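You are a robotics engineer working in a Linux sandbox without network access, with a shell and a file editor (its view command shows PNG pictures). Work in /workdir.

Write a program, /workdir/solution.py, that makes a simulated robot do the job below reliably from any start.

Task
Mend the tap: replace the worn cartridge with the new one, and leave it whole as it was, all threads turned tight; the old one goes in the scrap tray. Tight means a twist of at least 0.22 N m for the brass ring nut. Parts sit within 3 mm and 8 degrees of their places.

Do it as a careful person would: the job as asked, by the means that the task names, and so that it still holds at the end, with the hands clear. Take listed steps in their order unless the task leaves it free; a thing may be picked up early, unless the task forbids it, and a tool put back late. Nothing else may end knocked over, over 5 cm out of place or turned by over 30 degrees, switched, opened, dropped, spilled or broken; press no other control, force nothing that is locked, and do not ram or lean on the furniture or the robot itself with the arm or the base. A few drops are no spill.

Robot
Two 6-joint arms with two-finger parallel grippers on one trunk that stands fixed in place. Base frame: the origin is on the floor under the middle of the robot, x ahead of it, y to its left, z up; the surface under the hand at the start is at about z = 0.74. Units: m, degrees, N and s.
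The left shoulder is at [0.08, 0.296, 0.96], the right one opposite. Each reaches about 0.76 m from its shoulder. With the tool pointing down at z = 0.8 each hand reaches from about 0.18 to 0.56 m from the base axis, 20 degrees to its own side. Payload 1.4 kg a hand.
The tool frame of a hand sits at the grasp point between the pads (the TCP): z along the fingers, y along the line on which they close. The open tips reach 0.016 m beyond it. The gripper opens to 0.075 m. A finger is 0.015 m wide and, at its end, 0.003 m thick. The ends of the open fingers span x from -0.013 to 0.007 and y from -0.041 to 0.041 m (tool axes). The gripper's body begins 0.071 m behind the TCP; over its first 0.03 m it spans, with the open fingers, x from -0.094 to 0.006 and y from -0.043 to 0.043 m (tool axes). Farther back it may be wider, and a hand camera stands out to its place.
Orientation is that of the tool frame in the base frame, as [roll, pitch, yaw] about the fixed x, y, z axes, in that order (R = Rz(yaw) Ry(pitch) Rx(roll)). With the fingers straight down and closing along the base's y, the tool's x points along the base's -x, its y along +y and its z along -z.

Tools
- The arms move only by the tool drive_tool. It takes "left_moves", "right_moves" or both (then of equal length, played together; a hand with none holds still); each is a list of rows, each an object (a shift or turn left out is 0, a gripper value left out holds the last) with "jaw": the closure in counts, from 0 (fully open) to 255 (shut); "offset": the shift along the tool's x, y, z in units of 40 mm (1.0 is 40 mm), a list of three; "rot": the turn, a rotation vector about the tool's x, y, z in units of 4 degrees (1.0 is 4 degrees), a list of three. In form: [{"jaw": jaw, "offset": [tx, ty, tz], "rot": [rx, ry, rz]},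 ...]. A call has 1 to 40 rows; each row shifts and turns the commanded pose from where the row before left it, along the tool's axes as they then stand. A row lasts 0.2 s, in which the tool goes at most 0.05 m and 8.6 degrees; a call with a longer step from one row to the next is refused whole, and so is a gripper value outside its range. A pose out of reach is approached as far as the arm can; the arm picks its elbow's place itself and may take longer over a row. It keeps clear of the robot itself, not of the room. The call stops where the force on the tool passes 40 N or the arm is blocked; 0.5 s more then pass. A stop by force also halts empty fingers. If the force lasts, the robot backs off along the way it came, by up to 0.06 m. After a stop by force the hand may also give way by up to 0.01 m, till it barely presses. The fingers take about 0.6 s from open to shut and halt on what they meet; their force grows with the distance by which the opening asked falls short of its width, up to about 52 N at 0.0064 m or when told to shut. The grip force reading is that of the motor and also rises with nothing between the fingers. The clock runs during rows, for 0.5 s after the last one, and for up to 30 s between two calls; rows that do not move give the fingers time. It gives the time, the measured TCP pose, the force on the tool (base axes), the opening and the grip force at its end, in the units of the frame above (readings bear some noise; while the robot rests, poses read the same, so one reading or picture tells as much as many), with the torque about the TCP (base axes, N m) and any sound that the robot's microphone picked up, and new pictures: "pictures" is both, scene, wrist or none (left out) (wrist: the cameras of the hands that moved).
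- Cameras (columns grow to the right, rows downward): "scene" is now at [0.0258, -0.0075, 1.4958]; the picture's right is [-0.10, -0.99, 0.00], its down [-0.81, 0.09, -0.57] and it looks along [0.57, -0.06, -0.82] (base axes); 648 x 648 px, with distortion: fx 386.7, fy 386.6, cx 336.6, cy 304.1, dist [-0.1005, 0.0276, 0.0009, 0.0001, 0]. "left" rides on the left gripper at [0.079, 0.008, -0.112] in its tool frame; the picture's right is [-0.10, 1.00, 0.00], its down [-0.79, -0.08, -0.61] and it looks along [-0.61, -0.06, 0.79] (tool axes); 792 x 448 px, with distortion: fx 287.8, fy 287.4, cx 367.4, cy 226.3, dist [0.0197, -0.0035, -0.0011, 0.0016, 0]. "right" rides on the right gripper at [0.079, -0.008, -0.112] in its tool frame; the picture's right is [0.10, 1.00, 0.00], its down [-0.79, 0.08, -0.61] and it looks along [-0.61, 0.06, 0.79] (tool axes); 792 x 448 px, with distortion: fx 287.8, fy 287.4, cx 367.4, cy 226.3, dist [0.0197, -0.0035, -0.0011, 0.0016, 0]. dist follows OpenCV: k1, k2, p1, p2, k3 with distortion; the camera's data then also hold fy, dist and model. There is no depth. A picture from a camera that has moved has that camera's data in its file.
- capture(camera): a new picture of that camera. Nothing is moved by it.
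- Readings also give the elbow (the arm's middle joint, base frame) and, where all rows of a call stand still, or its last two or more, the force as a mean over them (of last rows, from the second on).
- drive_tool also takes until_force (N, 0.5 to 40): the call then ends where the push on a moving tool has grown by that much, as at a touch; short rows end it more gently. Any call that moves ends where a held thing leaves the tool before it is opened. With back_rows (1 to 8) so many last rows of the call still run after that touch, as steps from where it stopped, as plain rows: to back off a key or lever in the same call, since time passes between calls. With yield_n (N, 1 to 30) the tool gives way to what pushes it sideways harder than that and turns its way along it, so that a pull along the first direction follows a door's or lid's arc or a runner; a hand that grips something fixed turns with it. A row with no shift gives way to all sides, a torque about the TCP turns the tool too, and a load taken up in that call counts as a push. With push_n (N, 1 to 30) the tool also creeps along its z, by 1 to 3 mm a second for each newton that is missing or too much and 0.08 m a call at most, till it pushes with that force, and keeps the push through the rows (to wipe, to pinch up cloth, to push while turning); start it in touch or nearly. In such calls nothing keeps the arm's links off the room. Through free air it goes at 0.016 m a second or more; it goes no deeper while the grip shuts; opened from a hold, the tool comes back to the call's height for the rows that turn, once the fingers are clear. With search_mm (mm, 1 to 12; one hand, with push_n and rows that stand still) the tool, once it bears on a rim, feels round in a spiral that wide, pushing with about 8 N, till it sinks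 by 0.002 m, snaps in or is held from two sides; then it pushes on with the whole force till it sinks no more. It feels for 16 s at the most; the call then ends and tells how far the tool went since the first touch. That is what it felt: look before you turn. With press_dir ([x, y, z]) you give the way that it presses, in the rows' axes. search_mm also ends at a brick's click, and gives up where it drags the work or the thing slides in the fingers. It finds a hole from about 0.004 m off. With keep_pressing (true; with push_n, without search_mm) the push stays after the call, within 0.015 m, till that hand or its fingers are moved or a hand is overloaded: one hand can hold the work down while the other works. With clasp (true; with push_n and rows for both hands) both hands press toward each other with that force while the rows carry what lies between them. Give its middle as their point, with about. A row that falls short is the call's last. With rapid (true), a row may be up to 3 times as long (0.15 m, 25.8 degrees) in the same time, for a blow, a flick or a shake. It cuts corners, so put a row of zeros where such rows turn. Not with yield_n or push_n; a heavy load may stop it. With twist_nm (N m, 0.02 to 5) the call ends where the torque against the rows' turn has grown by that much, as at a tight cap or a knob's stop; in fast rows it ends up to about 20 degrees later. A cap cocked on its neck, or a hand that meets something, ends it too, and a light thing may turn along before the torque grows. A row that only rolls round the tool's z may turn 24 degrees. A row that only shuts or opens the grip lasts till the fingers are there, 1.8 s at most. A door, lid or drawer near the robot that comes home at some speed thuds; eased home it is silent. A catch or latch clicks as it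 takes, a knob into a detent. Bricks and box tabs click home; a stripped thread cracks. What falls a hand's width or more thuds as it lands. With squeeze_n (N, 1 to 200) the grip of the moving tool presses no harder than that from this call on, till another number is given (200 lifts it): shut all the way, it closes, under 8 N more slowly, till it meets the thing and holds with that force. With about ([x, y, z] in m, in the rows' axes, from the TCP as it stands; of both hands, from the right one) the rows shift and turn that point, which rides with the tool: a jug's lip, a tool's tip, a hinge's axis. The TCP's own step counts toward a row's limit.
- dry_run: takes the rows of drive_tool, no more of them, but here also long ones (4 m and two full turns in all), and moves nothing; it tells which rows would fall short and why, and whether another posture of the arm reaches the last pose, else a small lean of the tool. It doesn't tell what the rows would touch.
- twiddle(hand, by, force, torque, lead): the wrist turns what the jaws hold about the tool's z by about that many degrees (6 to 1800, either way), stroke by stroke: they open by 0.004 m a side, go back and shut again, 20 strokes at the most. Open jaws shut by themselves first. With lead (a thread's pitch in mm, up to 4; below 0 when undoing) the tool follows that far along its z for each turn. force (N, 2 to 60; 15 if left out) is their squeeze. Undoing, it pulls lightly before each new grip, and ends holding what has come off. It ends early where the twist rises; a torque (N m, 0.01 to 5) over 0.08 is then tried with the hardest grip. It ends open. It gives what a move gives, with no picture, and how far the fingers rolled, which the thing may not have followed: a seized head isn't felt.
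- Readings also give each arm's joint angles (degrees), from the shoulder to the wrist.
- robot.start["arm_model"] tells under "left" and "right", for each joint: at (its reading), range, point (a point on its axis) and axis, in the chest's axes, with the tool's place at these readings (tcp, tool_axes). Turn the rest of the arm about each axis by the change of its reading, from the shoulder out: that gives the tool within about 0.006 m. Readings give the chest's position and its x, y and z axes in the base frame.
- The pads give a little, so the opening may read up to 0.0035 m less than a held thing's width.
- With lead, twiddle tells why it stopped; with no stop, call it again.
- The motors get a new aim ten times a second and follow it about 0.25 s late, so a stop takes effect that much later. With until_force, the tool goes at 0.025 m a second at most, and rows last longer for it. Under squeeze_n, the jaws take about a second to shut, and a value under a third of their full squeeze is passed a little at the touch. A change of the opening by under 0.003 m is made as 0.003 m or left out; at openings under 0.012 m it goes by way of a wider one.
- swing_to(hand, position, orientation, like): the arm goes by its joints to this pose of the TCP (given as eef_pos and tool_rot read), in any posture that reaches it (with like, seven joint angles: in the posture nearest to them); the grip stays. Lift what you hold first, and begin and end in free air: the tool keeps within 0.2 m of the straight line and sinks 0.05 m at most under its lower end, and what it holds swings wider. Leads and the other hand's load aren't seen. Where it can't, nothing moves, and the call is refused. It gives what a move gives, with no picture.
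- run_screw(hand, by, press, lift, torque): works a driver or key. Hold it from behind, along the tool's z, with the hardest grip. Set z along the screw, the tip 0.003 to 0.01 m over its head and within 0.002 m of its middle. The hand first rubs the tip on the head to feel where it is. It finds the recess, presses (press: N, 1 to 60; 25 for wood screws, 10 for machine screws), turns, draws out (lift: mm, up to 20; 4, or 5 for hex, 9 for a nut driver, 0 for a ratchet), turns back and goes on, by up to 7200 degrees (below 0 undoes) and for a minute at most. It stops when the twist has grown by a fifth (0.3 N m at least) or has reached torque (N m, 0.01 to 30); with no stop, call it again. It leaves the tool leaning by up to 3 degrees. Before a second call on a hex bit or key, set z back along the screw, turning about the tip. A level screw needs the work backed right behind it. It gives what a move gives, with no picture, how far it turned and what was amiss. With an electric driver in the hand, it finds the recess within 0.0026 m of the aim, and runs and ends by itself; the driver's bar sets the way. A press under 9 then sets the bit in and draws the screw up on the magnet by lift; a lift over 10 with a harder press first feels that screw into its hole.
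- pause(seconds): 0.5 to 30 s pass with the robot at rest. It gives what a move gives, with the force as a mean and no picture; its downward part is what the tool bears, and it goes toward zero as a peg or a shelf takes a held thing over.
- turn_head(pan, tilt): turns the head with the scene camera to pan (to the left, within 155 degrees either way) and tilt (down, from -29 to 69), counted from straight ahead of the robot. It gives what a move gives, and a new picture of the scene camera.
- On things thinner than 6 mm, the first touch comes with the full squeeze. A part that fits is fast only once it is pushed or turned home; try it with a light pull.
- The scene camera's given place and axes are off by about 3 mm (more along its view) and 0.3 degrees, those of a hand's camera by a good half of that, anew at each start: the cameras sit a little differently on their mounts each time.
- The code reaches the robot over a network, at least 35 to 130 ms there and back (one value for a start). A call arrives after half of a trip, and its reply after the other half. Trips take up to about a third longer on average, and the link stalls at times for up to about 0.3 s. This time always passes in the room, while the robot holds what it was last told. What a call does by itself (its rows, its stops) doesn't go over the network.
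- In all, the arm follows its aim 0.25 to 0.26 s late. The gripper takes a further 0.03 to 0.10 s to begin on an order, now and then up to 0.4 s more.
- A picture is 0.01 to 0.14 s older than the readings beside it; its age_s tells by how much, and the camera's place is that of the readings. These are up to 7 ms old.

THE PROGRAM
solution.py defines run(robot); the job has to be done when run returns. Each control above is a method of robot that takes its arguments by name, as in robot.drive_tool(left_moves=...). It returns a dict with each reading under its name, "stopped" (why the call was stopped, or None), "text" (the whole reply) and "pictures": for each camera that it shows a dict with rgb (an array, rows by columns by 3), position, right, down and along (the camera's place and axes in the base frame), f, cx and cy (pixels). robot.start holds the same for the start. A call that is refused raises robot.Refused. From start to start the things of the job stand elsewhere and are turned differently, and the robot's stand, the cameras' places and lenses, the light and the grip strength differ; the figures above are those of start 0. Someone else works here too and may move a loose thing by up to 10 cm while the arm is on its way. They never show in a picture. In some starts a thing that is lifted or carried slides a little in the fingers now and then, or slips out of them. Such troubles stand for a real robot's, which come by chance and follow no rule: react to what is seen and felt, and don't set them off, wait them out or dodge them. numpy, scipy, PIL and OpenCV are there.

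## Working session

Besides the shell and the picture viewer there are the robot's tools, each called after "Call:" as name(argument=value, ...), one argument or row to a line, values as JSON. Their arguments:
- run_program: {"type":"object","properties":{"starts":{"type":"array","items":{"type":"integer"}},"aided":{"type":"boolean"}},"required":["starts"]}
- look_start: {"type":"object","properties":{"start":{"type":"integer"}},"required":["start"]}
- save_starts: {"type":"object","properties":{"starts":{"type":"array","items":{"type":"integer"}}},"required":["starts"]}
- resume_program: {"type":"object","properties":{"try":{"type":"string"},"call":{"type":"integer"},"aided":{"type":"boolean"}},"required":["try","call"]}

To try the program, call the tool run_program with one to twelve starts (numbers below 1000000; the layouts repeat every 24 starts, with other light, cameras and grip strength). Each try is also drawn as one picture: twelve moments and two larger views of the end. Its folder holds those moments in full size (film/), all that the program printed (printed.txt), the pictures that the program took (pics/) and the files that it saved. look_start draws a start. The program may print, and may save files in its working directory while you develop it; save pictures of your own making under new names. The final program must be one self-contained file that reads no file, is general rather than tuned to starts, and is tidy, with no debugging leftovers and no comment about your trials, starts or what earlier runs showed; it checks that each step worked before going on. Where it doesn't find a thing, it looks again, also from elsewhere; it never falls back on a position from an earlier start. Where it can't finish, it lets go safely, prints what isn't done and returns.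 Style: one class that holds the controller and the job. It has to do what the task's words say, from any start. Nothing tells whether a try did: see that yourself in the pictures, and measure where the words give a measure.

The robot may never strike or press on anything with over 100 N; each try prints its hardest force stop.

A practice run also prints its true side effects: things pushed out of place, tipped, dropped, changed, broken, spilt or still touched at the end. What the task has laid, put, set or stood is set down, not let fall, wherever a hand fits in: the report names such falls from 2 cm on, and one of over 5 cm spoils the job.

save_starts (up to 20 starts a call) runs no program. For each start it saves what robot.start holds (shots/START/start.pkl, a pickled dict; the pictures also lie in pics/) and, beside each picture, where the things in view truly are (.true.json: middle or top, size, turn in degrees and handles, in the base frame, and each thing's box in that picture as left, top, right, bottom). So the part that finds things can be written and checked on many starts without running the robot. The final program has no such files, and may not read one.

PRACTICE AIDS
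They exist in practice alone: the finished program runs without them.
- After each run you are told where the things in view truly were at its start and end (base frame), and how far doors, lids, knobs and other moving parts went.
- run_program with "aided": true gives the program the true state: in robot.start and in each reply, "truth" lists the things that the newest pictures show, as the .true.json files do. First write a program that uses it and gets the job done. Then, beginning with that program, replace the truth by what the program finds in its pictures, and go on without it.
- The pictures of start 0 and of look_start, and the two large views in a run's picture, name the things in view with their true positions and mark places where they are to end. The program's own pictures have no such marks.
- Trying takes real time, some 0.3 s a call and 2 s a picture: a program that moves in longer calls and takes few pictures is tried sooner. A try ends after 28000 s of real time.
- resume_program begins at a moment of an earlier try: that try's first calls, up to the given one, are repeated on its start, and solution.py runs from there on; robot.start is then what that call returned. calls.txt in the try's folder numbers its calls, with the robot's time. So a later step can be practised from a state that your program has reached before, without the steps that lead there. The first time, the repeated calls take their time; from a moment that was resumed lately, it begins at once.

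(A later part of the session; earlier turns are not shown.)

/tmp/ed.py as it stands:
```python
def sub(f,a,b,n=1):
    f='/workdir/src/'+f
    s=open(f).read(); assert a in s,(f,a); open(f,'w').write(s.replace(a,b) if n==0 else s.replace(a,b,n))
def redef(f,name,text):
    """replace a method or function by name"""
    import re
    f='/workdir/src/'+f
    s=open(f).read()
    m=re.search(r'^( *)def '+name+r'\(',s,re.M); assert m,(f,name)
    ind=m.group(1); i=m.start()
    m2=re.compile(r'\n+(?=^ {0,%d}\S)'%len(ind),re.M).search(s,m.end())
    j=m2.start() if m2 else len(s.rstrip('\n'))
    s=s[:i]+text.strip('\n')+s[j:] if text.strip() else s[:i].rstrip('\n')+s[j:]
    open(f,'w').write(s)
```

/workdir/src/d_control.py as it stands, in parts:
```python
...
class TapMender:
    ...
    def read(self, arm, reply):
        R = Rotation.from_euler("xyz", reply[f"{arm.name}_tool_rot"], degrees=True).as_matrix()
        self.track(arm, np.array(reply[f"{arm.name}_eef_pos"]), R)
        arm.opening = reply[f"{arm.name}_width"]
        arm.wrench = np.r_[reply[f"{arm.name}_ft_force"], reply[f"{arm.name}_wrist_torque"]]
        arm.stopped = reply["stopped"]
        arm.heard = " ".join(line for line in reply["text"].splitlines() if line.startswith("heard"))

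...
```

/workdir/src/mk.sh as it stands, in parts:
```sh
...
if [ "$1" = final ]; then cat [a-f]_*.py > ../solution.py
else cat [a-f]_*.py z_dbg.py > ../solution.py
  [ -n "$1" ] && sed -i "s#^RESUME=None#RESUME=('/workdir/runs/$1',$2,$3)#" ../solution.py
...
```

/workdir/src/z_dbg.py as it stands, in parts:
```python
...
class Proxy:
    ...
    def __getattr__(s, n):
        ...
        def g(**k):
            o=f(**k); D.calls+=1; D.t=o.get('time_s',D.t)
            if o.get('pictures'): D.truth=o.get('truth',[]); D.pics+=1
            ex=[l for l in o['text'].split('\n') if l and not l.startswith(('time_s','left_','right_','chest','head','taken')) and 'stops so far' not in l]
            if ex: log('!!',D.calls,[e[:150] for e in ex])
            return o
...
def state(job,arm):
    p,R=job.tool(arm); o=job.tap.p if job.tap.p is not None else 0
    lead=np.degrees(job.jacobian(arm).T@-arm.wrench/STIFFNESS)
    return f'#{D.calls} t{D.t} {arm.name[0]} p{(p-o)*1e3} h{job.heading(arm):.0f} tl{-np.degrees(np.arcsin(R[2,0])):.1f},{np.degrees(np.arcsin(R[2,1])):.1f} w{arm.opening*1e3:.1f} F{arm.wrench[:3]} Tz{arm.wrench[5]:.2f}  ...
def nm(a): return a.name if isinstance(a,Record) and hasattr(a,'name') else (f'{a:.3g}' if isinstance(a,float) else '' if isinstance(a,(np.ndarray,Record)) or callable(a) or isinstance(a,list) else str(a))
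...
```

```bash
cd /workdir/runs/022_start4; ls | head -30; wc log.txt; cut -c1-200 log.txt | head -120
```

```text
calls.txt
film
film.png
log.txt
looks.pkl
pics
printed.txt
solution.py
state_136.pkl
state_156.pkl
state_167.pkl
state_228.pkl
state_44.pkl
state_70.pkl
state_9.pkl
  428  7409 43172 log.txt
!! 1 ["left joints allow a turn about the tool's z of: [120.0, -120.0]"]
travel(left) #1 t3.8 l p[36.8 568. 1004.9] h95 tl10.9,-0.1 w75.0 F[0.3 0.8 0.1] Tz0.04 lead[0.3 -0.5 0.2 -0.3 0.4 -0.3] d[-0.2 0.5 -0.1 1.2 -0.5 0.5]
!! 2 ["right joints allow a turn about the tool's z of: [120.0, -120.0]"]
travel(right) #2 t7.8 r p[37.9 -568.7 1003.1] h-95 tl10.4,0.4 w75.0 F[0.1 0.4 -1.3] Tz0.01 lead[-0.3 -0.7 0.3 0.4 -0.3 0.2] d[0.3 0.5 -0.5 -0.7 0.5 -0.2]
sight_thing(tap,0.75) pic 1 True [(71, 0.88), (9, 0.14), (6, 0.1), (11, 0.15)] [0. 0. 0.] 90 ERR [0. 0. 0.] yaw 179.8 tilt 0.0/0
sight_thing(scrap tray,0.75) pic 1 True [(30, 0.73)] [-36.9 -267.8 0.] 94 
sight_thing(new cartridge,0.75) pic 1 True [(22, 1.0)] [-20. -415.9 0.] 21 ERR [-1.3 0.7 0.] yaw -17.1 tilt 0.0/0
> calibrate(left,3) #3 t8.9
  !! 4 ["left joints allow a turn about the tool's z of: [120.0, -120.0]"]
  travel(left) #4 t13.4 l p[-61.7 -9.5 223.] h-1 tl4.2,-0.9 w75.0 F[0.7 1.1 0.2] Tz-0.01 lead[-0.3 0.9 -0.3 0.2 -0.5 0.1] d[0. -0.9 0.5 0.6 1.3 -0.4]
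  sight_tap(left) pic 2 True [(128, 0.93), (129, 0.93)] x [-0.1 0.3 -0.2 -0.3 -0.1 -0.] p [-58.7 -3.4 222.3] off [-0. -0.1 -0.1 -2.6 -1.2 1.4] t [-8.7 1.7 -0.9] m [0. 0. 0. -0.1 -0. 0.]
  !! 6 ["left joints allow a turn about the tool's z of: [60.0, -180.0]"]
  travel(left) #6 t16.1 l p[-43. 38.3 222.7] h-50 tl5.5,-0.4 w75.0 F[-9.6 -1.7 -3.9] Tz0.01 lead[0.2 0.9 -0.3 0.4 0.2 0.4] d[-0. -1.9 -1.8 -13.1 -1. 1.6]
  sight_tap(left) pic 3 True [(108, 0.77)] x [-0.9 -0.4 1. 0.4 0.1 0.] p [-42.1 39.9 222.1] off [0. -0. -0.1 -2.7 -0.8 1.4] t [-8.6 4.1 -0.7] m [0.6 0.1 -0.1 -0.1 -0. 0.]
  !! 8 ["left joints allow a turn about the tool's z of: [180.0, -60.0]"]
  travel(left) #8 t20.0 l p[-30.4 -50. 224.3] h50 tl5.1,0.1 w75.0 F[-5.8 1.3 -2.] Tz-0.03 lead[-0.2 0.7 -0.1 0.3 -0.4 -0.2] d[0.1 -1.2 -1.1 -8. 1.4 -1.3]
  sight_tap(left) pic 4 True [(87, 0.62)] x [-1.8 -2.9 -1.2 -0.8 0. -0.3] p [-29.4 -50. 224.] off [-0. -0. -0. -2.5 -1.3 1.2] t [-6.5 2.4 -0.4] m [1.1 -0.2 -0.1 -0.1 -0.3 0.1]
> take_off(lever) #9 t20.0
  !! 10 ["left joints allow a turn about the tool's z of: [30.0, -210.0]"]
  travel(left,0.065) #10 t26.3 l p[1. -1.7 169.4] h-90 tl5.3,0.3 w65.1 F[-1.1 0.2 1.2] Tz0.05 lead[0.2 0.9 0.3 -0.3 0.4 0.4] d[-0.3 -0.6 -0.3 -1.6 0.3 0.2]
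  sight_tap(left) pic 5 True [(90, 0.71)] x [2.2 2.1 -0.5 0.1 -0. 0.3] p [-1.3 -3.2 170.3] off [-0.3 0.2 0.1 -2.9 -1.3 1.1] t [-9. 3.9 1.8] m [0.3 -0.3 -0.1 -0.1 -0.3 0.1]
  !! 12 ["left joints allow a turn about the tool's z of: [30.0, -210.0]"]
  !! 13 ["left joints allow a turn about the tool's z of: [30.0, -210.0]"]
  !! 14 ["left joints allow a turn about the tool's z of: [30.0, -210.0]"]
  !! 15 ["left joints allow a turn about the tool's z of: [30.0, -210.0]"]
  !! 16 ["left joints allow a turn about the tool's z of: [30.0, -210.0]"]
  settle(left,0.001) False #16 t30.6 l p[-0. -1.2 137.] h-90 tl5.1,0.3 w65.1 F[1.6 -0.1 1.8] Tz-0.02 lead[-0.2 1. 0.3 0.3 0.1 -0.1] d[0.2 -0.4 0.3 1.7 0.3 -0.4]
  sight_tap(left) pic 6 True [(95, 0.75)] x [-0.3 -1.5 -0.2 -0.2 0. -0.2] p [-0.4 -0.3 137.6]
  !! 18 ["left joints allow a turn about the tool's z of: [30.0, -210.0]"]
  !! 19 ["left joints allow a turn about the tool's z of: [30.0, -210.0]"]
  settle(left,0.001) True #19 t32.1 l p[0.1 -1.7 132.2] h-90 tl5.0,-0.1 w65.1 F[4.8 1.2 -1.] Tz-0.04 lead[-0.4 -0.9 0.1 -0.3 -0.5 -0.3] d[-0. 0.9 0.7 6.9 1.7 -1.2]
  sight_tap(left) pic 7 True [(97, 0.8)] x [1. -0.1 0.3 -0. -0.2 -0.] p [-0.5 -2.4 132.3]
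  !! 21 ["left joints allow a turn about the tool's z of: [30.0, -210.0]"]
  !! 22 ["left joints allow a turn about the tool's z of: [30.0, -210.0]"]
  !! 23 ["left joints allow a turn about the tool's z of: [30.0, -210.0]"]
  settle(left,0.001) True #23 t34.6 l p[0.1 -1.6 132.7] h-90 tl5.0,-0.1 w65.1 F[-0.4 -0.7 1.] Tz-0.02 lead[0.3 0.8 0. 0.1 0.3 -0.3] d[-0.1 -0.6 0.1 -0.9 -0.8 0.3]
  sight_tap(left) pic 8 True [(96, 0.79)] x [-0.5 -0.1 -0.4 -0. 0.1 0.] p [0.2 -1.7 133.3]
  !! 25 ["left joints allow a turn about the tool's z of: [30.0, -210.0]"]
  grasp(left,lever) #25 t35.9 l p[0.9 -1.3 132.9] h-90 tl5.0,0.1 w41.2 F[-0.2 0.1 1.7] Tz-0.01 lead[0.3 0.8 0. 0.2 0.3 -0.4] d[-0.3 -0.4 0.2 -1.3 0.4 0.5]
  sight_held(left) pic 9 True [(45, 0.68)] hold [4.5 0.9 21.3] x [0.9 1.3 -2.7 -0.6 0.1 0.1] ERR [1.7 0.6 -2.4] yaw -0.1 tilt 0.6/0
  sight_tap(left) pic 9 True [(91, 0.8)] x [-0. 0.2 -0.2 0. 0. 0.] p [0.7 -1.6 133.3]
   held at [1.7 1. 111.8] ERR [1.7 0.5 -2.2] yaw -0.1 tilt 0.7/0
  !! 27 ["left joints allow a turn about the tool's z of: [30.0, -210.0]"]
  push(left,-8) #27 t37.1 l p[0.3 -1.2 133.8] h-90 tl4.9,0.1 w41.2 F[4.5 -0.7 -5.7] Tz-0.04 lead[-0.1 -2.4 -0.8 1.7 -0.4 -0.4] d[0.3 1. 0.8 5.2 -0.4 -1.1]
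  !! 28 ["left joints allow a turn about the tool's z of: [30.0, -210.0]"]
  push(left,-12) #28 t38.3 l p[-0.3 -1.1 134.2] h-90 tl4.9,0.1 w41.2 F[3.1 0.4 -10.4] Tz-0.03 lead[-0.2 -3.2 -1.9 3.2 -0.8 -0.6] d[0.1 0.4 0.8 2.3 0.1 -0.5]
  !! 29 ["left joints allow a turn about the tool's z of: [30.0, -210.0]"]
  push(left,-15) #29 t39.4 l p[-0.2 -1.1 134.7] h-90 tl4.9,0.1 w41.2 F[0.4 1.6 -15.9] Tz-0.04 lead[-0.4 -4.2 -2.1 3.8 -0.9 -0.8] d[-0.1 -0.4 -0.6 -2.1 0.3 0.3]
  !! 30 ["left joints allow a turn about the tool's z of: [30.0, -210.0]"]
  push(left,-18) #30 t40.6 l p[-0.2 -1.1 134.8] h-90 tl4.9,0.1 w41.2 F[3.5 1.5 -16.8] Tz0.01 lead[-0.4 -5.1 -2.5 4.7 -1.1 -0.8] d[-0.1 0.3 0.3 0.8 0.5 -0.1]
  !! 31 ["left joints allow a turn about the tool's z of: [30.0, -210.0]", 'heard: pop']
  push(left,-21) #31 t41.7 l p[-5.5 -1. 187.5] h-90 tl4.4,3.1 w41.2 F[-2.2 0.4 -1.9] Tz-0.01 lead[-0.2 0. -0.8 0.5 -0.6 -0.2] d[0.1 -0.6 0.1 -3.3 0.2 0.7]
  !! 32 ["left joints allow a turn about the tool's z of: [30.0, -210.0]"]
  !! 33 ["left joints allow a turn about the tool's z of: [30.0, -210.0]"]
  sight_held(left) pic 10 True [(40, 0.61)] hold [4.3 0.9 21.1] x [0. -0.2 0.2 -0.5 0.2 0.] ERR [1.4 -0. -1.5] yaw 0.1 tilt 2.0/1
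  sight_tap(left) pic 10 True [(93, 0.83)] x [-0.2 -0.6 0.1 -0. 0.1 -0.1] p [-4. -1.5 161.8] off [-0.3 0.1 0.1 -2.8 -1.3 1.] t [-8.5 4. 1.3] m [0.4 -0.4 -0.1 -0.1 -0.2 0.1]
   held at [-3.5 0.9 140.4] ERR [1.5 0.4 -1.6] yaw 0.2 tilt 1.9/1
  > park(left,left) #34 t43.4
    !! 35 ["left joints allow a turn about the tool's z of: [130.0, -110.0]"]
    travel(left) #35 t48.9 l p[-105.3 159.2 94.3] h30 tl4.0,0.0 w41.2 F[-3.4 -2.8 -0.1] Tz-0.02 lead[0.3 0.6 0.3 -0.2 -0.5 -0.3] d[-0. -1. -1.3 -5.6 -0.9 0.3]
    sight_held(left) pic 11 True [(46, 0.7)] hold [3.6 0.4 20.4] x [0.8 -0.1 0.8 0.4 -0.6 0.] ERR [-0.3 1. -0.3] yaw 0.2 tilt 0.8/1
    is_bare(left) True #36 t48.9 l p[-105.4 159.6 94.2] h30 tl3.9,0.0 w41.2 F[-3.4 -2.8 -0.1] Tz-0.02 lead[0.3 0.5 0.4 -0.3 -0.5 -0.4] d[0. -0.9 -1.5 -5.5 -0.9 0.4]
    > set_down(left,30.1) #36 t48.9
      !! 37 ["left joints allow a turn about the tool's z of: [120.0, -110.0]"]
      settle(left,0.002) True #37 t50.3 l p[-106.3 162.2 26.9] h30 tl3.4,0.5 w41.2 F[1. -0.5 0.5] Tz-0.03 lead[0.3 0.8 0.3 -0.4 -0.4 0.4] d[-0. -0.7 -0.2 0.8 -0.8 -0.4]
      !! 38 ["left joints allow a turn about the tool's z of: [120.0, -110.0]"]
      !! 39 ["left joints allow a turn about the tool's z of: [130.0, -110.0]"]
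      !! 40 ["left joints allow a turn about the tool's z of: [120.0, -110.0]"]
      !! 41 ["left joints allow a turn about the tool's z of: [120.0, -110.0]"]
      sink(left) False #41 t53.3 l p[-108.7 160.5 18.8] h30 tl2.9,0.4 w41.2 F[-3.3 -1.1 5.8] Tz0.02 lead[-0.1 1.6 0.4 -2. -0.2 -0.1] d[-0. -0.6 -0.6 -3.6 0.4 0.]
      !! 42 ["left joints allow a turn about the tool's z of: [120.0, -110.0]"]
      !! 43 ["left joints allow a turn about the tool's z of: [120.0, -110.0]"]
      release(left,table) #43 t55.2 l p[-108.8 160.5 19.1] h30 tl2.9,0.4 w65.1 F[1.3 0.7 0.5] Tz0.01 lead[-0.1 0.5 0.1 -0.2 -0.2 -0.1] d[0.1 -0.2 0.3 2. 0.2 0.2]
      !! 44 ["left joints allow a turn about the tool's z of: [120.0, -110.0]"]
      rise(left,0.095) #44 t56.8 l p[-110.2 159.6 96.2] h30 tl2.9,0.4 w65.1 F[-0.9 -1.4 -1.1] Tz0.03 lead[-0.1 -0.7 -0.3 0.4 -0.2 0.] d[0.3 0.3 -0.1 -1.9 -0.6 0.3]
> take_off(dome) #44 t56.8
  !! 45 ["left joints allow a turn about the tool's z of: [120.0, -120.0]"]
  travel(left,0.075) #45 t60.3 l p[0.9 -1.8 170.8] h-0 tl5.1,-0.3 w75.0 F[-7. 1.5 -1.1] Tz-0.01 lead[-0.3 0.8 -0. 0.2 0.3 0.4] d[-0.2 -1.3 -1.3 -9.5 0.9 -0.8]
  sight_tap(left) pic 12 True [(125, 0.83)] x [0.6 -0.1 -0.4 -0. 0.1 -0.] p [0.3 -1.9 171.2]
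  !! 47 ["left joints allow a turn about the tool's z of: [120.0, -120.0]"]
  !! 48 ["left joints allow a turn about the tool's z of: [120.0, -120.0]"]
  !! 49 ["left joints allow a turn about the tool's z of: [120.0, -120.0]"]
  !! 50 ["left joints allow a turn about the tool's z of: [120.0, -120.0]"]
  !! 51 ["left joints allow a turn about the tool's z of: [120.0, -120.0]"]
  settle(left,0.001) False #51 t65.2 l p[2.5 -0.5 94.6] h0 tl5.3,-0.1 w75.0 F[-4.3 0.7 -1.1] Tz-0.05 lead[-0.4 -0.8 -0.3 -0.2 -0.3 -0.3] d[0.2 0.1 -0.7 -5.5 0.9 -0.2]
  sight_tap(left) pic 13 True [(87, 0.64)] x [0.2 0.3 -0.4 -0. -0.1 0.1] p [2.4 -0.8 95.1]
  !! 53 ["left joints allow a turn about the tool's z of: [120.0, -120.0]"]
  grasp(left,dome) #53 t67.0 l p[3.2 -0.1 95.6] h0 tl5.4,0.2 w52.4 F[-2.7 1. 1.] Tz-0.05 lead[-0.4 -0.8 -0.3 -0.2 -0.1 -0.4] d[0.1 0.9 -0.1 -3.4 0.4 -0.1]
  sight_held(left) pic 14 True [(48, 0.64)] hold [5.5 -0.2 20.6] x [-0.4 -0.2 -0.4 -0.7 -0.1 1.6] ERR [-0.2 -0.2 -0.6] yaw 0.0 tilt 0.7/0
  sight_tap(left) pic 14 True [(98, 0.67)] x [0.1 -0.1 0. -0. -0. 0.] p [3.3 -0. 95.4]
   held at [-0.3 -0.2 74.4] ERR [-0.3 -0.2 -0.6] yaw 0.0 tilt 0.6/0
  !! 55 ["left joints allow a turn about the tool's z of: [120.0, -120.0]"]
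  push(left,-8) #55 t68.2 l p[2.5 -0.1 96.2] h0 tl5.3,0.2 w52.4 F[7.5 1. -3.7] Tz-0.01 lead[-0.1 -2.1 -1.2 2.4 0.1 -0.] d[-0.3 1.7 2.2 8.8 0.3 -0.2]
  !! 56 ["left joints allow a turn about the tool's z of: [120.0, -120.0]", 'heard: pop']
  push(left,-12) #56 t69.4 l p[-0.1 -0. 124.2] h0 tl6.2,0.2 w52.4 F[-3.3 -0.2 -2.6] Tz0.00 lead[0. -0.3 -0.6 0.5 0.1 -0.1] d[0. -0.6 -0.4 -4.4 -0.2 0.1]
  !! 57 ["left joints allow a turn about the tool's z of: [120.0, -120.0]"]
  !! 58 ["left joints allow a turn about the tool's z of: [120.0, -120.0]"]
  sight_held(left) pic 15 True [(43, 0.57)] hold [6.6 -0.1 19.5] x [-1.1 0.1 1.1 -0.1 -0.8 0.3] ERR [-1.6 0.1 0.2] yaw 0.0 tilt 1.1/0
  sight_tap(left) pic 15 True [(112, 0.8)] x [0.1 -0.1 -0.2 0.1 0. -0.1] p [0.1 -0.6 166.3]
   held at [-4.7 -0.8 146.3] ERR [-1.7 0.2 0.3] yaw 0.0 tilt 1.1/0
  > park(left,left) #59 t71.8
    !! 60 ["left joints allow a turn about the tool's z of: [120.0, -120.0]"]
    travel(left) #60 t75.8 l p[-163.5 269.3 94.9] h40 tl4.9,0.9 w52.4 F[-1.1 -2.3 0.2] Tz0.01 lead[0.3 0.7 0.3 -0.3 -0.5 0.4] d[-0.1 -0.8 -0.9 -3. -0.5 -0.1]
    sight_held(left) pic 16 True [(54, 0.73)] hold [6. -0.3 20.7] x [0.6 0.3 -1.2 -1. 0.7 0.7] ERR [-2.1 0.1 -0.1] yaw 0.0 tilt 0.8/1
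    is_bare(left) True #61 t75.8 l p[-163.9 269.7 95.1] h40 tl4.9,0.9 w52.4 F[-1.1 -2.3 0.2] Tz0.01 lead[0.3 0.7 0.4 -0.4 -0.4 0.3] d[-0. -0.8 -0.9 -3. -0.6 0.]
    > set_down(left,-138) #61 t75.8
      !! 62 ["left joints allow a turn about the tool's z of: [120.0, -120.0]"]
      settle(left,0.002) True #62 t77.2 l p[-166.4 267.6 27.8] h40 tl5.7,1.0 w52.4 F[-1.4 -2. 2.8] Tz0.05 lead[0. 0.8 0.3 -0.4 -0.5 0.5] d[0.1 -0.5 -0.7 -3.9 0.1 -0.]
      !! 63 ["left joints allow a turn about the tool's z of: [120.0, -120.0]"]
      !! 64 ["left joints allow a turn about the tool's z of: [120.0, -120.0]"]
      !! 65 ["left joints allow a turn about the tool's z of: [120.0, -120.0]"]
      !! 66 ["left joints allow a turn about the tool's z of: [120.0, -120.0]"]
      !! 67 ["left joints allow a turn about the tool's z of: [120.0, -120.0]"]
      sink(left) False #67 t81.0 l p[-166. 267.5 20.1] h39 tl5.9,1.2 w52.4 F[0.3 -1.8 6.2] Tz0.06 lead[0.5 2. 0.3 -0.9 -0.7 0.8] d[-0.1 -0.7 0.1 -2. -1. 0.]
      !! 68 ["left joints allow a turn about the tool's z of: [120.0, -120.0]"]
      !! 69 ["left joints allow a turn about the tool's z of: [120.0, -120.0]"]
      release(left,table) #69 t82.7 l p[-165.9 267.1 20.5] h39 tl5.9,1.1 w75.0 F[-0.7 0.3 1.4] Tz-0.01 lead[0.2 0.5 0.1 -0.2 -0.3 0.1] d[-0.4 -0.2 -0. -0.4 1.3 -0.4]
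      !! 70 ["left joints allow a turn about the tool's z of: [120.0, -120.0]"]
      rise(left,0.095) #70 t84.2 l p[-167.7 265.3 94.1] h39 tl5.5,1.1 w75.0 F[-1.7 -1.6 -2.2] Tz-0.01 lead[0.3 -0.8 -0.3 0.3 -0.3 0.2] d[-0.3 0.1 -0.5 -3. 0.2 -0.3]
> take_off(ring nut) #70 t84.2
```

```bash
cd /workdir/src; python3 - <<'EOF'
exec(open('/tmp/ed.py').read())
sub('z_dbg.py',"and 'stops so far' not in l]","and 'stops so far' not in l and 'joints allow' not in l]")
sub('z_dbg.py'," d{lead-(arm.aim-arm.motor)}'","'")
EOF
cd /workdir/runs/022_start4; grep -v "joints allow a turn about the tool's z of: \[[^]]*\]\"\]" log.txt | sed 's/ lead\[.*//; s/ off \[.*//' | sed -n '/take_off(ring nut)/,$p' | cut -c1-170 | head -190
```

```text
> take_off(ring nut) #70 t84.2
  travel(left,0.075) #71 t90.0 l p[0.3 -1.7 158.7] h-94 tl4.8,0.3 w75.0 F[-2.5 1. -0.4] Tz0.03
  sight_tap(left) pic 17 True [(105, 0.78)] x [0.6 -0.9 -0.3 -0.1 -0. -0.1] p [-0.4 -1.8 159.]
  settle(left,0.002) True #74 t92.2 l p[0.5 -1.5 95.7] h-94 tl4.9,0.0 w75.0 F[5.7 -0.4 0.] Tz-0.02
  sight_tap(left) pic 18 True [(79, 0.71)] x [0. 1.2 0.1 0.2 -0.1 0.1] p [0.1 -2.6 95.7]
  wind(-94.1,-94.1,5) #76 t93.0 l p[-0.2 -0.7 95.7] h-94 tl5.1,-0.2 w75.0 F[5.5 -0.3 -0.3] Tz0.03
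  sight_tap(left) pic 19 True [(90, 0.78)] x [-0.1 -0.1 -0. 0. -0. -0.1] p [-0.8 -0.5 95.7]
  settle(left,0.0015) True #77 t93.0 l p[-0.8 -0.5 95.7] h-94 tl5.0,-0.1 w75.0 F[5.5 -0.3 -0.3] Tz0.03
  grasp(left,ring nut) #78 t94.8 l p[0.7 -0. 95.3] h-94 tl4.8,-0.1 w46.5 F[-1.6 0. -0.3] Tz-0.03
  wind(-94.1,95.9,5) #79 t100.9 l p[0.9 -0.1 95.4] h95 tl5.2,0.0 w46.5 F[6.3 -0.8 -0.1] Tz-0.09
  release(left,tap) #81 t103.0 l p[1. -0.4 95.3] h96 tl5.1,0.0 w70.4 F[2.7 0.3 0.7] Tz-0.02
  wind(95.5,-94.1,5) #82 t109.2 l p[-0.2 -2.5 95.7] h-94 tl5.0,-0.1 w70.4 F[5.3 0.4 -0.3] Tz0.04
  sight_tap(left) pic 20 True [(82, 0.77)] x [0.8 -0.1 -0.1 -0. -0.2 -0.1] p [-1.1 -2.9 96.3]
  settle(left,0.0015) True #85 t111.0 l p[1.3 -1.2 97.4] h-94 tl5.0,0.3 w70.4 F[5.4 -0.2 -1.2] Tz-0.04
  grasp(left,ring nut) #86 t112.1 l p[0.5 -0.9 97.2] h-94 tl5.0,0.2 w45.3 F[4.9 -0.8 0.6] Tz-0.04
  wind(-94.1,95.9,5) #87 t118.3 l p[0.7 0.5 97.5] h96 tl5.3,-0.2 w45.3 F[7.5 -0.5 0.9] Tz-0.07
  release(left,tap) #89 t120.0 l p[0.7 0.4 97.4] h96 tl5.3,-0.2 w70.4 F[4.8 -0.7 0.5] Tz-0.04
  wind(95.8,-94.1,5) #90 t126.2 l p[-1.2 -1.8 96.4] h-94 tl5.1,-0.2 w70.4 F[5.8 -0.1 -0.3] Tz0.04
  sight_tap(left) pic 21 True [(82, 0.75)] x [0.5 -0.2 0.1 -0. -0.1 -0.1] p [-2. -2.2 96.5]
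  settle(left,0.0015) False #94 t128.5 l p[0.3 -1.3 97.6] h-95 tl5.0,0.0 w70.4 F[-6.1 -1. -0.9] Tz0.03
  grasp(left,ring nut) #95 t130.2 l p[0.9 -1.1 98.9] h-94 tl5.0,0.0 w46.2 F[-3.7 0.1 -0.3] Tz-0.01
  wind(-94.1,95.9,5) #96 t136.5 l p[0.8 1.5 100.6] h95 tl5.3,-0.1 w46.2 F[10.3 -1.3 -0.4] Tz-0.10
  push(left,-7) #97 t137.7 l p[-0.1 1.1 100.5] h96 tl5.2,0.3 w46.2 F[-0.2 -0.8 -6.8] Tz0.01
  release(left,tap) #99 t139.4 l p[0.4 0.9 100.4] h95 tl5.1,0.1 w70.1 F[-2.2 -0.3 -0.9] Tz0.00
  wind(95.3,-94.1,5) #100 t145.6 l p[0.8 -2.4 99.7] h-94 tl5.2,0.1 w70.1 F[5. 0.6 -0.2] Tz0.04
  sight_tap(left) pic 22 True [(80, 0.71)] x [0.6 -0.4 -0. -0.1 -0.1 -0.1] p [0.2 -2.7 100.3]
  settle(left,0.0015) True #102 t146.4 l p[1.1 -1.1 99.] h-95 tl4.6,0.1 w70.1 F[3.6 0. 1.1] Tz0.02
  grasp(left,ring nut) #103 t148.1 l p[0.4 -0.8 98.] h-95 tl4.5,0.1 w46.5 F[3.8 0. 0.] Tz-0.04
  wind(-94.1,95.9,5) #104 t154.4 l p[0.7 1.2 98.2] h96 tl5.4,-0.1 w46.5 F[6.2 -0.8 1.3] Tz-0.04
  push(left,-7) #105 t155.6 l p[-0.4 0.8 98.7] h96 tl5.3,0.2 w46.5 F[1.7 -1.4 -5.8] Tz0.00
  release(left,tap) #107 t157.3 l p[0.7 0.9 98.6] h96 tl5.3,-0.1 w70.4 F[3.8 0.2 -0.2] Tz0.00
  wind(95.6,-94.1,5) #108 t163.5 l p[-2.8 -1.4 97.7] h-94 tl5.0,-0.4 w70.4 F[6.8 0.6 -0.5] Tz0.01
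  sight_tap(left) pic 23 True [(83, 0.75)] x [0.4 -0. 0.1 -0. -0.1 -0.1] p [-3.5 -1.9 97.8]
  settle(left,0.0015) False #112 t165.8 l p[0. 0.4 99.6] h-94 tl5.0,0.0 w70.4 F[6.9 -0.5 -1.1] Tz-0.01
  grasp(left,ring nut) #113 t166.9 l p[0.5 0.4 99.1] h-94 tl5.0,0.3 w45.3 F[3.9 -0.8 0.6] Tz-0.01
  wind(-94.1,95.9,5) #114 t173.3 l p[0.9 -0.2 99.8] h96 tl5.1,-0.0 w45.3 F[8.8 -1.3 1.] Tz-0.09
  push(left,-7) #115 t174.5 l p[0.2 -0.8 100.3] h96 tl4.9,0.2 w45.3 F[0.8 -1. -6.2] Tz0.01
  release(left,tap) #117 t176.6 l p[0.8 -0.5 99.8] h96 tl5.0,-0.0 w70.4 F[0.3 -0.2 -0.3] Tz0.04
  wind(95.7,-94.1,5) #118 t182.7 l p[1.4 -0.9 100.5] h-94 tl4.9,0.2 w70.4 F[5.6 0.1 0.] Tz0.04
  sight_tap(left) pic 24 True [(85, 0.75)] x [-0.2 -0.3 -0.3 -0.1 -0. -0.1] p [1.1 -1.3 100.4]
  settle(left,0.0015) True #119 t182.7 l p[1.1 -1.3 100.4] h-94 tl4.9,0.2 w70.4 F[5.6 0.1 0.] Tz0.04
  grasp(left,ring nut) #120 t184.3 l p[0.7 -1.3 100.4] h-94 tl4.9,0.1 w46.5 F[1.6 1. 0.2] Tz0.06
  wind(-94.1,95.9,5) #121 t190.7 l p[0.6 1.6 100.6] h96 tl5.0,-0.1 w46.2 F[7.9 -0.8 0.1] Tz-0.06
  push(left,-7) #122 t191.8 l p[-0.1 1.2 107.] h96 tl4.7,-0.3 w46.2 F[0.4 0.2 -2.5] Tz0.02
  sight_held(left) pic 25 True [(41, 0.93)] hold [2.7 -0. 24.1] x [-0.1 0.7 -3.9 -0.5 -0.1 0.2] ERR [0.4 0.7 -4.9] yaw 0.0 tilt 0.7/1
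  sight_tap(left) pic 25 True [(106, 0.97)] x [-0.5 0.1 -0.1 -0. 0.1 0.1] p [-4.2 2.1 166.4]
   held at [-4.4 1.6 142.2] ERR [0.6 0.6 -4.8] yaw 0.0 tilt 0.6/1
  > park(left,left) #125 t194.7
    travel(left) #126 t201.4 l p[-92.1 -139.7 100.3] h-80 tl5.5,0.2 w46.2 F[0.6 -0.8 1.] Tz0.01
    sight_held(left) pic 26 True [(42, 0.95)] hold [2.7 -0.1 24.1] x [-0. 0. -0. 0.5 0.1 -0.2] ERR [1.6 -1.7 -3.8] yaw 0.0 tilt 0.4/0
    is_bare(left) True #127 t201.4 l p[-92.4 -140.1 100.5] h-80 tl5.6,0.3 w46.2 F[0.6 -0.8 1.] Tz0.01
    > set_down(left,-166) #127 t201.4
      settle(left,0.002) True #128 t203.1 l p[-95.2 -139.1 29.5] h-80 tl5.5,0.1 w46.2 F[1.2 0.1 1.4] Tz-0.03
      sink(left) False #133 t206.8 l p[-95.3 -140.4 19.4] h-80 tl5.9,0.1 w46.2 F[-1.9 0.4 6.4] Tz0.01
      release(left,table) #135 t208.5 l p[-94.2 -140.9 19.4] h-80 tl6.1,0.4 w70.4 F[1. 0.4 0.4] Tz0.00
      rise(left,0.095) #136 t210.1 l p[-95.4 -140.3 95.9] h-80 tl6.1,0.4 w70.4 F[2.7 -1.3 -1.5] Tz-0.03
> take_off(worn cartridge) #136 t210.1
  travel(left,0.058) #137 t214.9 l p[-0.3 1.4 123.2] h0 tl4.7,-0.1 w58.3 F[-4.3 -1. -0.3] Tz-0.04
  sight_tap(left) pic 27 True [(111, 0.72)] x [0.1 0.2 -0.2 0. -0. 0.1] p [-0.3 1.4 123.6]
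  settle(left,0.001) False #143 t219.1 l p[3. 0.8 104.7] h0 tl5.5,0.2 w58.3 F[1.6 -0.7 -0.4] Tz0.01
  sight_tap(left) pic 28 True [(96, 0.66)] x [0.2 -0.4 -0.2 -0.1 -0.1 0.1] p [2.8 1.1 105.1]
  settle(left,0.001) True #145 t220.0 l p[1.6 0.3 104.4] h0 tl5.1,-0.0 w58.3 F[2.8 -0.6 -0.5] Tz-0.04
  sight_tap(left) pic 29 True [(99, 0.68)] x [-0. -0.5 -0.1 -0.1 -0. -0.] p [1.6 0.7 104.7]
  settle(left,0.001) True #147 t220.8 l p[1.1 0.4 102.3] h0 tl4.8,-0.1 w58.3 F[-8.8 0. 0.4] Tz0.03
  sight_tap(left) pic 30 True [(101, 0.71)] x [-0.2 0.2 -0.5 0.1 0.1 -0.] p [1.2 0.3 102.3]
  grasp(left,worn cartridge) #149 t222.6 l p[2. 0.1 102.3] h-0 tl5.1,-0.2 w33.5 F[1.7 1.3 2.1] Tz0.01
  sight_held(left) pic 31 False [(13, 0.33)] hold [5.3 0. 36.9] x [0.5 0.2 -1.1 -0.1 -0.1 0.2] ERR [-0.1 -0. 0.1] yaw 0.0 tilt 0.0/0
  sight_tap(left) pic 31 True [(106, 0.65)] x [0.1 -0.1 0.2 -0. -0. -0.] p [1.9 0.2 102.2]
   held at [-0.2 0.1 65.] ERR [-0.2 0.1 -0.] yaw 0.0 tilt 0.1/0
  push(left,-8) #151 t223.8 l p[1.1 0.5 103.] h0 tl4.7,-0.1 w33.5 F[-3.2 0.2 -8.4] Tz0.05
  push(left,-12) #152 t225.0 l p[0.6 0.2 104.] h0 tl4.7,-0.2 w33.5 F[-2.7 -0.1 -10.6] Tz0.01
  push(left,-15) #153 t226.2 l p[-1. 0.2 139.6] h0 tl6.5,-0.2 w33.5 F[-4.1 0.2 -2.2] Tz0.00
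  sight_held(left) pic 32 True [(33, 0.82)] hold [4.6 0.2 38.2] x [0.8 0.2 -1.2 -0.1 -0.3 0.1] ERR [1.1 1.2 -1.6] yaw 0.0 tilt 0.4/0
  sight_tap(left) pic 32 True [(123, 0.78)] x [0.1 0.8 -0.1 0.2 0. 0.] p [0.2 0.6 137.8]
   held at [-1. 0.7 99.4] ERR [1. 0.7 -1.6] yaw 0.0 tilt 0.4/0
> scrap(worn cartridge) #156 t227.8
  travel(left) #157 t231.5 l p[-33.4 -267.6 135.] h-30 tl5.1,0.4 w33.5 F[1.4 0.9 0.6] Tz0.00
  > find(left,scrap tray) #157 t231.5
    sight_held(left) pic 33 True [(34, 0.85)] hold [4.6 0.1 38.] x [-0. -0.1 0.2 -0.4 -0.3 0.2] ERR [3.1 -0.2 1.] yaw 0.0 tilt 0.9/1
    sight_thing(scrap tray,0.13,left) pic 33 True [(76, 0.84)] [-34.1 -268. 0.] 94 ERR [0.9 -1. 0.] yaw -179.7 tilt 0.0/0
  > set_down(left,-210,tray) #158 t231.5
    settle(left,0.002) True #159 t233.2 l p[-33.2 -269.3 47.8] h-30 tl4.1,0.0 w33.5 F[-1.8 0.9 0.5] Tz0.00
    sink(left) False #164 t236.9 l p[-32.6 -269.8 42.] h-30 tl4.5,-0.1 w33.5 F[-0.4 -0.4 3.6] Tz0.05
    release(left,tray) #166 t238.6 l p[-32.7 -270.1 42.2] h-30 tl4.5,-0.2 w57.3 F[-4. 1.9 0.2] Tz0.02
    rise(left,0.113) #167 t240.2 l p[-32.8 -269.7 108.7] h-30 tl4.3,-0.1 w57.3 F[2.3 -1.2 0.9] Tz0.04
> put_on(new cartridge) #167 t240.2
  > pick(left,new cartridge) #167 t240.2
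    travel(left,0.058) #168 t243.2 l p[-19.8 -415.5 115.1] h-30 tl30.3,-0.1 w57.3 F[1.5 0.1 0.8] Tz-0.04
    > find(left,new cartridge) #168 t243.2
      sight_thing(new cartridge,0.13,left) pic 34 True [(61, 0.94)] [-15.7 -418.4 0.] 43 ERR [3.1 -1.8 0.] yaw 4.7 tilt 0.0/0
    travel(left,0.058) #170 t246.0 l p[-15.8 -416.9 114.8] h-60 tl29.8,-0.1 w57.3 F[-3.6 2.1 0.7] Tz0.06
    > find(left,new cartridge) #170 t246.0
      sight_thing(new cartridge,0.13,left) pic 35 True [(65, 0.88)] [-15.6 -420.1 0.] 39 ERR [3.2 -3.5 0.] yaw 0.9 tilt 0.0/0
    settle(left,0.003) True #172 t247.1 l p[-13.1 -421.9 93.9] h-60 tl30.3,-0.0 w57.3 F[4.2 -2.5 1.9] Tz-0.05
    sight_thing(new cartridge,0.03,left) pic 36 True [(73, 0.87)] [-15.9 -419.4 0.] 39 ERR [2.9 -2.8 0.] yaw 1.4 tilt 0.0/0
    settle(left,0.0015) True #176 t250.3 l p[-15.5 -421.6 37.4] h-60 tl30.1,-0.0 w57.3 F[8.8 -8.1 -1.2] Tz0.09
    sight_thing(new cartridge,0.015,left) pic 37 False []
    settle(left) True #180 t252.6 l p[-14.6 -420.4 38.5] h-60 tl30.1,-0.0 w57.3 F[-0.8 -0.3 -1.1] Tz0.04
    grasp(left,new cartridge) #181 t254.3 l p[-13.7 -420.3 39.] h-60 tl30.2,-0.0 w36.0 F[-2.7 3. 0.1] Tz0.02
    rise(left,0.113) #182 t255.9 l p[-16.2 -417.7 102.] h-60 tl29.0,-0.3 w36.0 F[5.5 -3.5 -0.4] Tz-0.04
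    sight_held(left) pic 38 True [(55, 0.67)] hold [20.2 -1.3 30.6] x [-1.1 -0.6 2.4 0.7 0.5 -0.1] ERR [2. -2.2 3.] yaw 1.3 tilt 2.2/1
  > park(left,left,180) #183 t255.9
    travel(left) #184 t261.3 l p[-151.8 53.5 109.5] h80 tl30.6,-0.9 w36.0 F[0.5 -0.2 1.7] Tz-0.03
    sight_held(left) pic 39 True [(52, 0.63)] hold [20.5 -1.3 30.3] x [-0. -0.4 0.2 -0.7 -0.1 -0.1] ERR [-0.1 -0.6 -0.6] yaw 1.1 tilt 1.6/2
    is_bare(left) True #185 t261.3 l p[-152.5 53.9 109.8] h80 tl30.5,-0.8 w36.0 F[0.5 -0.2 1.7] Tz-0.03
    > set_down(left,179) #185 t261.3
      settle(left,0.002) True #186 t262.8 l p[-155.9 55.9 41.] h80 tl31.5,0.5 w36.0 F[0.4 -0.1 2.4] Tz-0.07
      sink(left) False #190 t265.8 l p[-156. 57.3 34.4] h80 tl32.0,0.5 w36.0 F[-3.2 -1.3 11.5] Tz0.01
      release(left,table) #192 t267.5 l p[-156.1 57.3 34.5] h80 tl32.0,0.5 w58.0 F[1.1 -0.9 0.6] Tz-0.03
      rise(left,0.113) #193 t269.1 l p[-157.6 57.2 113.] h80 tl32.0,0.4 w58.0 F[-0.9 -0.4 -1.5] Tz-0.03
  > pick(left,new cartridge) #193 t269.1
    travel(left,0.058) #194 t272.9 l p[-156.7 55.7 112.8] h0 tl4.6,-0.1 w58.0 F[-2.8 -1. 0.9] Tz0.03
    > find(left,new cartridge) #194 t272.9
      sight_thing(new cartridge,0.13,left) pic 40 True [(49, 0.8)] [-155.7 55.2 0.] 177 ERR [-0.7 -0.7 0.] yaw 0.4 tilt 0.0/0
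    settle(left,0.003) True #196 t274.0 l p[-151.2 55.6 91.5] h0 tl5.6,0.1 w58.0 F[1.6 1.5 0.7] Tz0.02
    sight_thing(new cartridge,0.03,left) pic 41 True [(57, 0.85)] [-155.8 55.5 0.] 177 ERR [-0.8 -0.5 0.] yaw 0.1 tilt 0.0/0
    settle(left,0.0015) True #198 t275.6 l p[-154.9 55.2 37.5] h-0 tl4.9,-0.0 w58.0 F[-0.5 -0.5 2.2] Tz0.06
    sight_thing(new cartridge,0.015,left) pic 42 True [(83, 0.9), (60, 0.81)] [-156.3 55.6 0.] 178 ERR [-1.3 -0.3 0.] yaw 0.5 tilt 0.0/0
    settle(left) True #199 t275.6 l p[-155. 55.3 38.3] h-0 tl4.9,0.0 w58.0 F[-0.5 -0.5 2.2] Tz0.06
    grasp(left,new cartridge) #200 t277.5 l p[-154.9 55.2 37.9] h-0 tl5.0,-0.0 w33.5 F[1.8 0.1 3.3] Tz0.02
    rise(left,0.113) #201 t279.1 l p[-156.6 55.1 111.9] h-0 tl4.9,0.1 w33.5 F[-0.2 -0.6 -2.4] Tz-0.02
    sight_held(left) pic 43 True [(58, 0.73)] hold [3.6 0. 40.] x [1.3 0. -2.2 -0.2 0.3 0.1] ERR [1.4 0.3 -2.2] yaw 0.6 tilt 0.5/0
  > offer(new cartridge,0.073) #202 t279.1
    travel(left,None) #203 t281.8 l p[-0.7 -0.4 149.1] h2 tl4.8,0.6 w33.5 F[-5.4 1.4 -1.1] Tz-0.03
    sight_held(left) pic 44 True [(61, 0.78)] hold [3.9 0. 40.1] x [-0.3 -0. -0.2 0.1 0.6 -0.1] ERR [0.9 1. -2.1] yaw 0.4 tilt 1.2/1
    sight_tap(left) pic 44 True [(129, 0.8)] x [0.1 0.5 -0.2 0.1 0. 0.1] p [-0.7 -0.8 149.3]
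     held at [-1.2 -0.4 109.] ERR [0.8 0.7 -2.] yaw 0.2 tilt 1.2/1
    settle(left,0.002) True #207 t284.2 l p[-1. 1. 133.2] h2 tl6.0,-0.0 w33.5 F[4.4 0.5 -0.5] Tz-0.02
    > align() #207 t284.2
      settle(left,0.0007) True #209 t285.7 l p[0.2 -0.3 130.4] h2 tl6.1,0.1 w33.5 F[-2.5 1.4 0.5] Tz0.04
      sight_held(left) pic 45 True [(63, 0.81)] hold [4.2 0.1 40.] x [-0.3 0. 0.1 0.1 1.3 -0.1] ERR [0.9 -0.2 -2.8] yaw -0.4 tilt 1.2/1
      sight_tap(left) pic 45 True [(115, 0.72)] x [-0.6 -0.7 -0.4 -0.1 0.1 -0.1] p [0.3 0.1 130.8]
       held at [0.4 0.3 90.6] ERR [1.4 0.3 -2.4] yaw -0.3 tilt 1.1/1
    sink(left) True #215 t289.6 l p[-0.8 0.5 113.8] h2 tl7.3,-0.0 w33.5 F[-1. 0.9 0.6] Tz-0.02
  sink(left) False #218 t291.8 l p[-0.9 0.1 110.2] h2 tl7.4,-0.1 w33.5 F[1.8 1.3 6.3] Tz0.02
  push(left,10) #219 t293.0 l p[-1. 0.4 109.8] h2 tl7.4,-0.0 w33.5 F[2.5 -0.7 9.4] Tz0.03
  push(left,15) #220 t294.1 l p[-1.2 0.7 105.1] h2 tl7.6,0.1 w33.5 F[0.3 -0.1 12.1] Tz-0.01
  push(left,19) #221 t295.3 l p[-1.6 0.7 104.] h2 tl7.7,0.1 w33.5 F[0.8 0.5 17.] Tz-0.01
  push(left,23) #222 t296.5 l p[-1.8 1. 101.5] h2 tl7.8,0.2 w33.5 F[0.2 0.6 21.] Tz0.04
  push(left,27) #223 t297.6 l p[-3.5 1. 99.5] h2 tl7.7,0.2 w33.5 F[0.9 -0.7 25.2] Tz0.02
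  sight_held(left) pic 46 True [(43, 0.57)] hold [0.6 0. 44.4] x [4.3 0.1 -3.9 0.1 -0.3 0.8] ERR [6.9 1. -6.] yaw 0.6 tilt 1.5/3
  sight_tap(left) pic 46 True [(106, 0.63)] x [-0.3 0.8 -0.5 0.1 0. 0.] p [-0.7 0.2 103.5]
   held at [5.2 0.4 59.5] ERR [7.2 0.4 -5.5] yaw 0.6 tilt 1.5/3
  release(left,tap) #227 t300.4 l p[-0.5 -0. 103.5] h2 tl8.5,-0.1 w58.6 F[2.1 0.1 0.6] Tz-0.01
  rise(left,0.123) #228 t301.4 l p[-5. 0.3 123.2] h2 tl8.1,-0.0 w58.6 F[1.5 0.3 -1.9] Tz0.00
> put_on(ring nut) #228 t301.4
  > pick(left,ring nut) #228 t301.4
    travel(left,0.07) #229 t306.2 l p[-91.9 -139.2 96.9] h-80 tl4.9,0.6 w70.4 F[0.1 1.1 1.7] Tz0.01
    > find(left,ring nut) #229 t306.2
      sight_thing(ring nut,0.13,left) pic 47 True [(40, 0.85)] [-93.9 -139.7 0.] 5 ERR [2.1 -1.7 0.] yaw 0.0 tilt 0.0/0
    settle(left,0.003) True #231 t307.4 l p[-94.1 -140.2 50.8] h-80 tl5.0,0.2 w70.4 F[-2.4 1.5 1.4] Tz-0.07
    sight_thing(ring nut,0.03,left) pic 48 False [(9, 0.16)]
    rise(left,0.11) #233 t308.9 l p[-96.1 -140.3 109.3] h-80 tl5.0,-0.2 w70.4 F[1.9 -0.6 -2.1] Tz-0.04
Traceback (most recent call last):
 File "solution.py", line 1376, in run
 try: job.mend()
 ~~~~~~~~^^
 File "solution.py", line 1278, in mend
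 step(part)
 ~~~~^^^^^^
 File "solution.py", line 1343, in g
 try: r=f(self,*a,**k)
 ~^^^^^^^^^^^^^
 File "solution.py", line 1264, in put_on
 self.fetch(part, [self.main], lambda arm: self.onward_to_tap(part),
 ~~~~~~~~~~^^^^^^^^^^^^^^^^^^^^^^^^^^^^^^^^^^^^^^^^^^^^^^^^^^^^^^^^^
 File "solution.py", line 1032, in fetch
 if self.pick(taker, part, lambda: onward(taker)):
 ~~~~~~~~~^^^^^^^^^^^^^^^^^^^^^^^^^^^^^^^^^^^^
 File "solution.py", line 1343, in g
 try: r=f(self,*a,**k)
 ~^^^^^^^^^^^^^
 File "solution.py", line 954, in pick
 raise RuntimeError(f"the {part.name} is no longer where it was")
RuntimeError: the ring nut is no longer where it was
```

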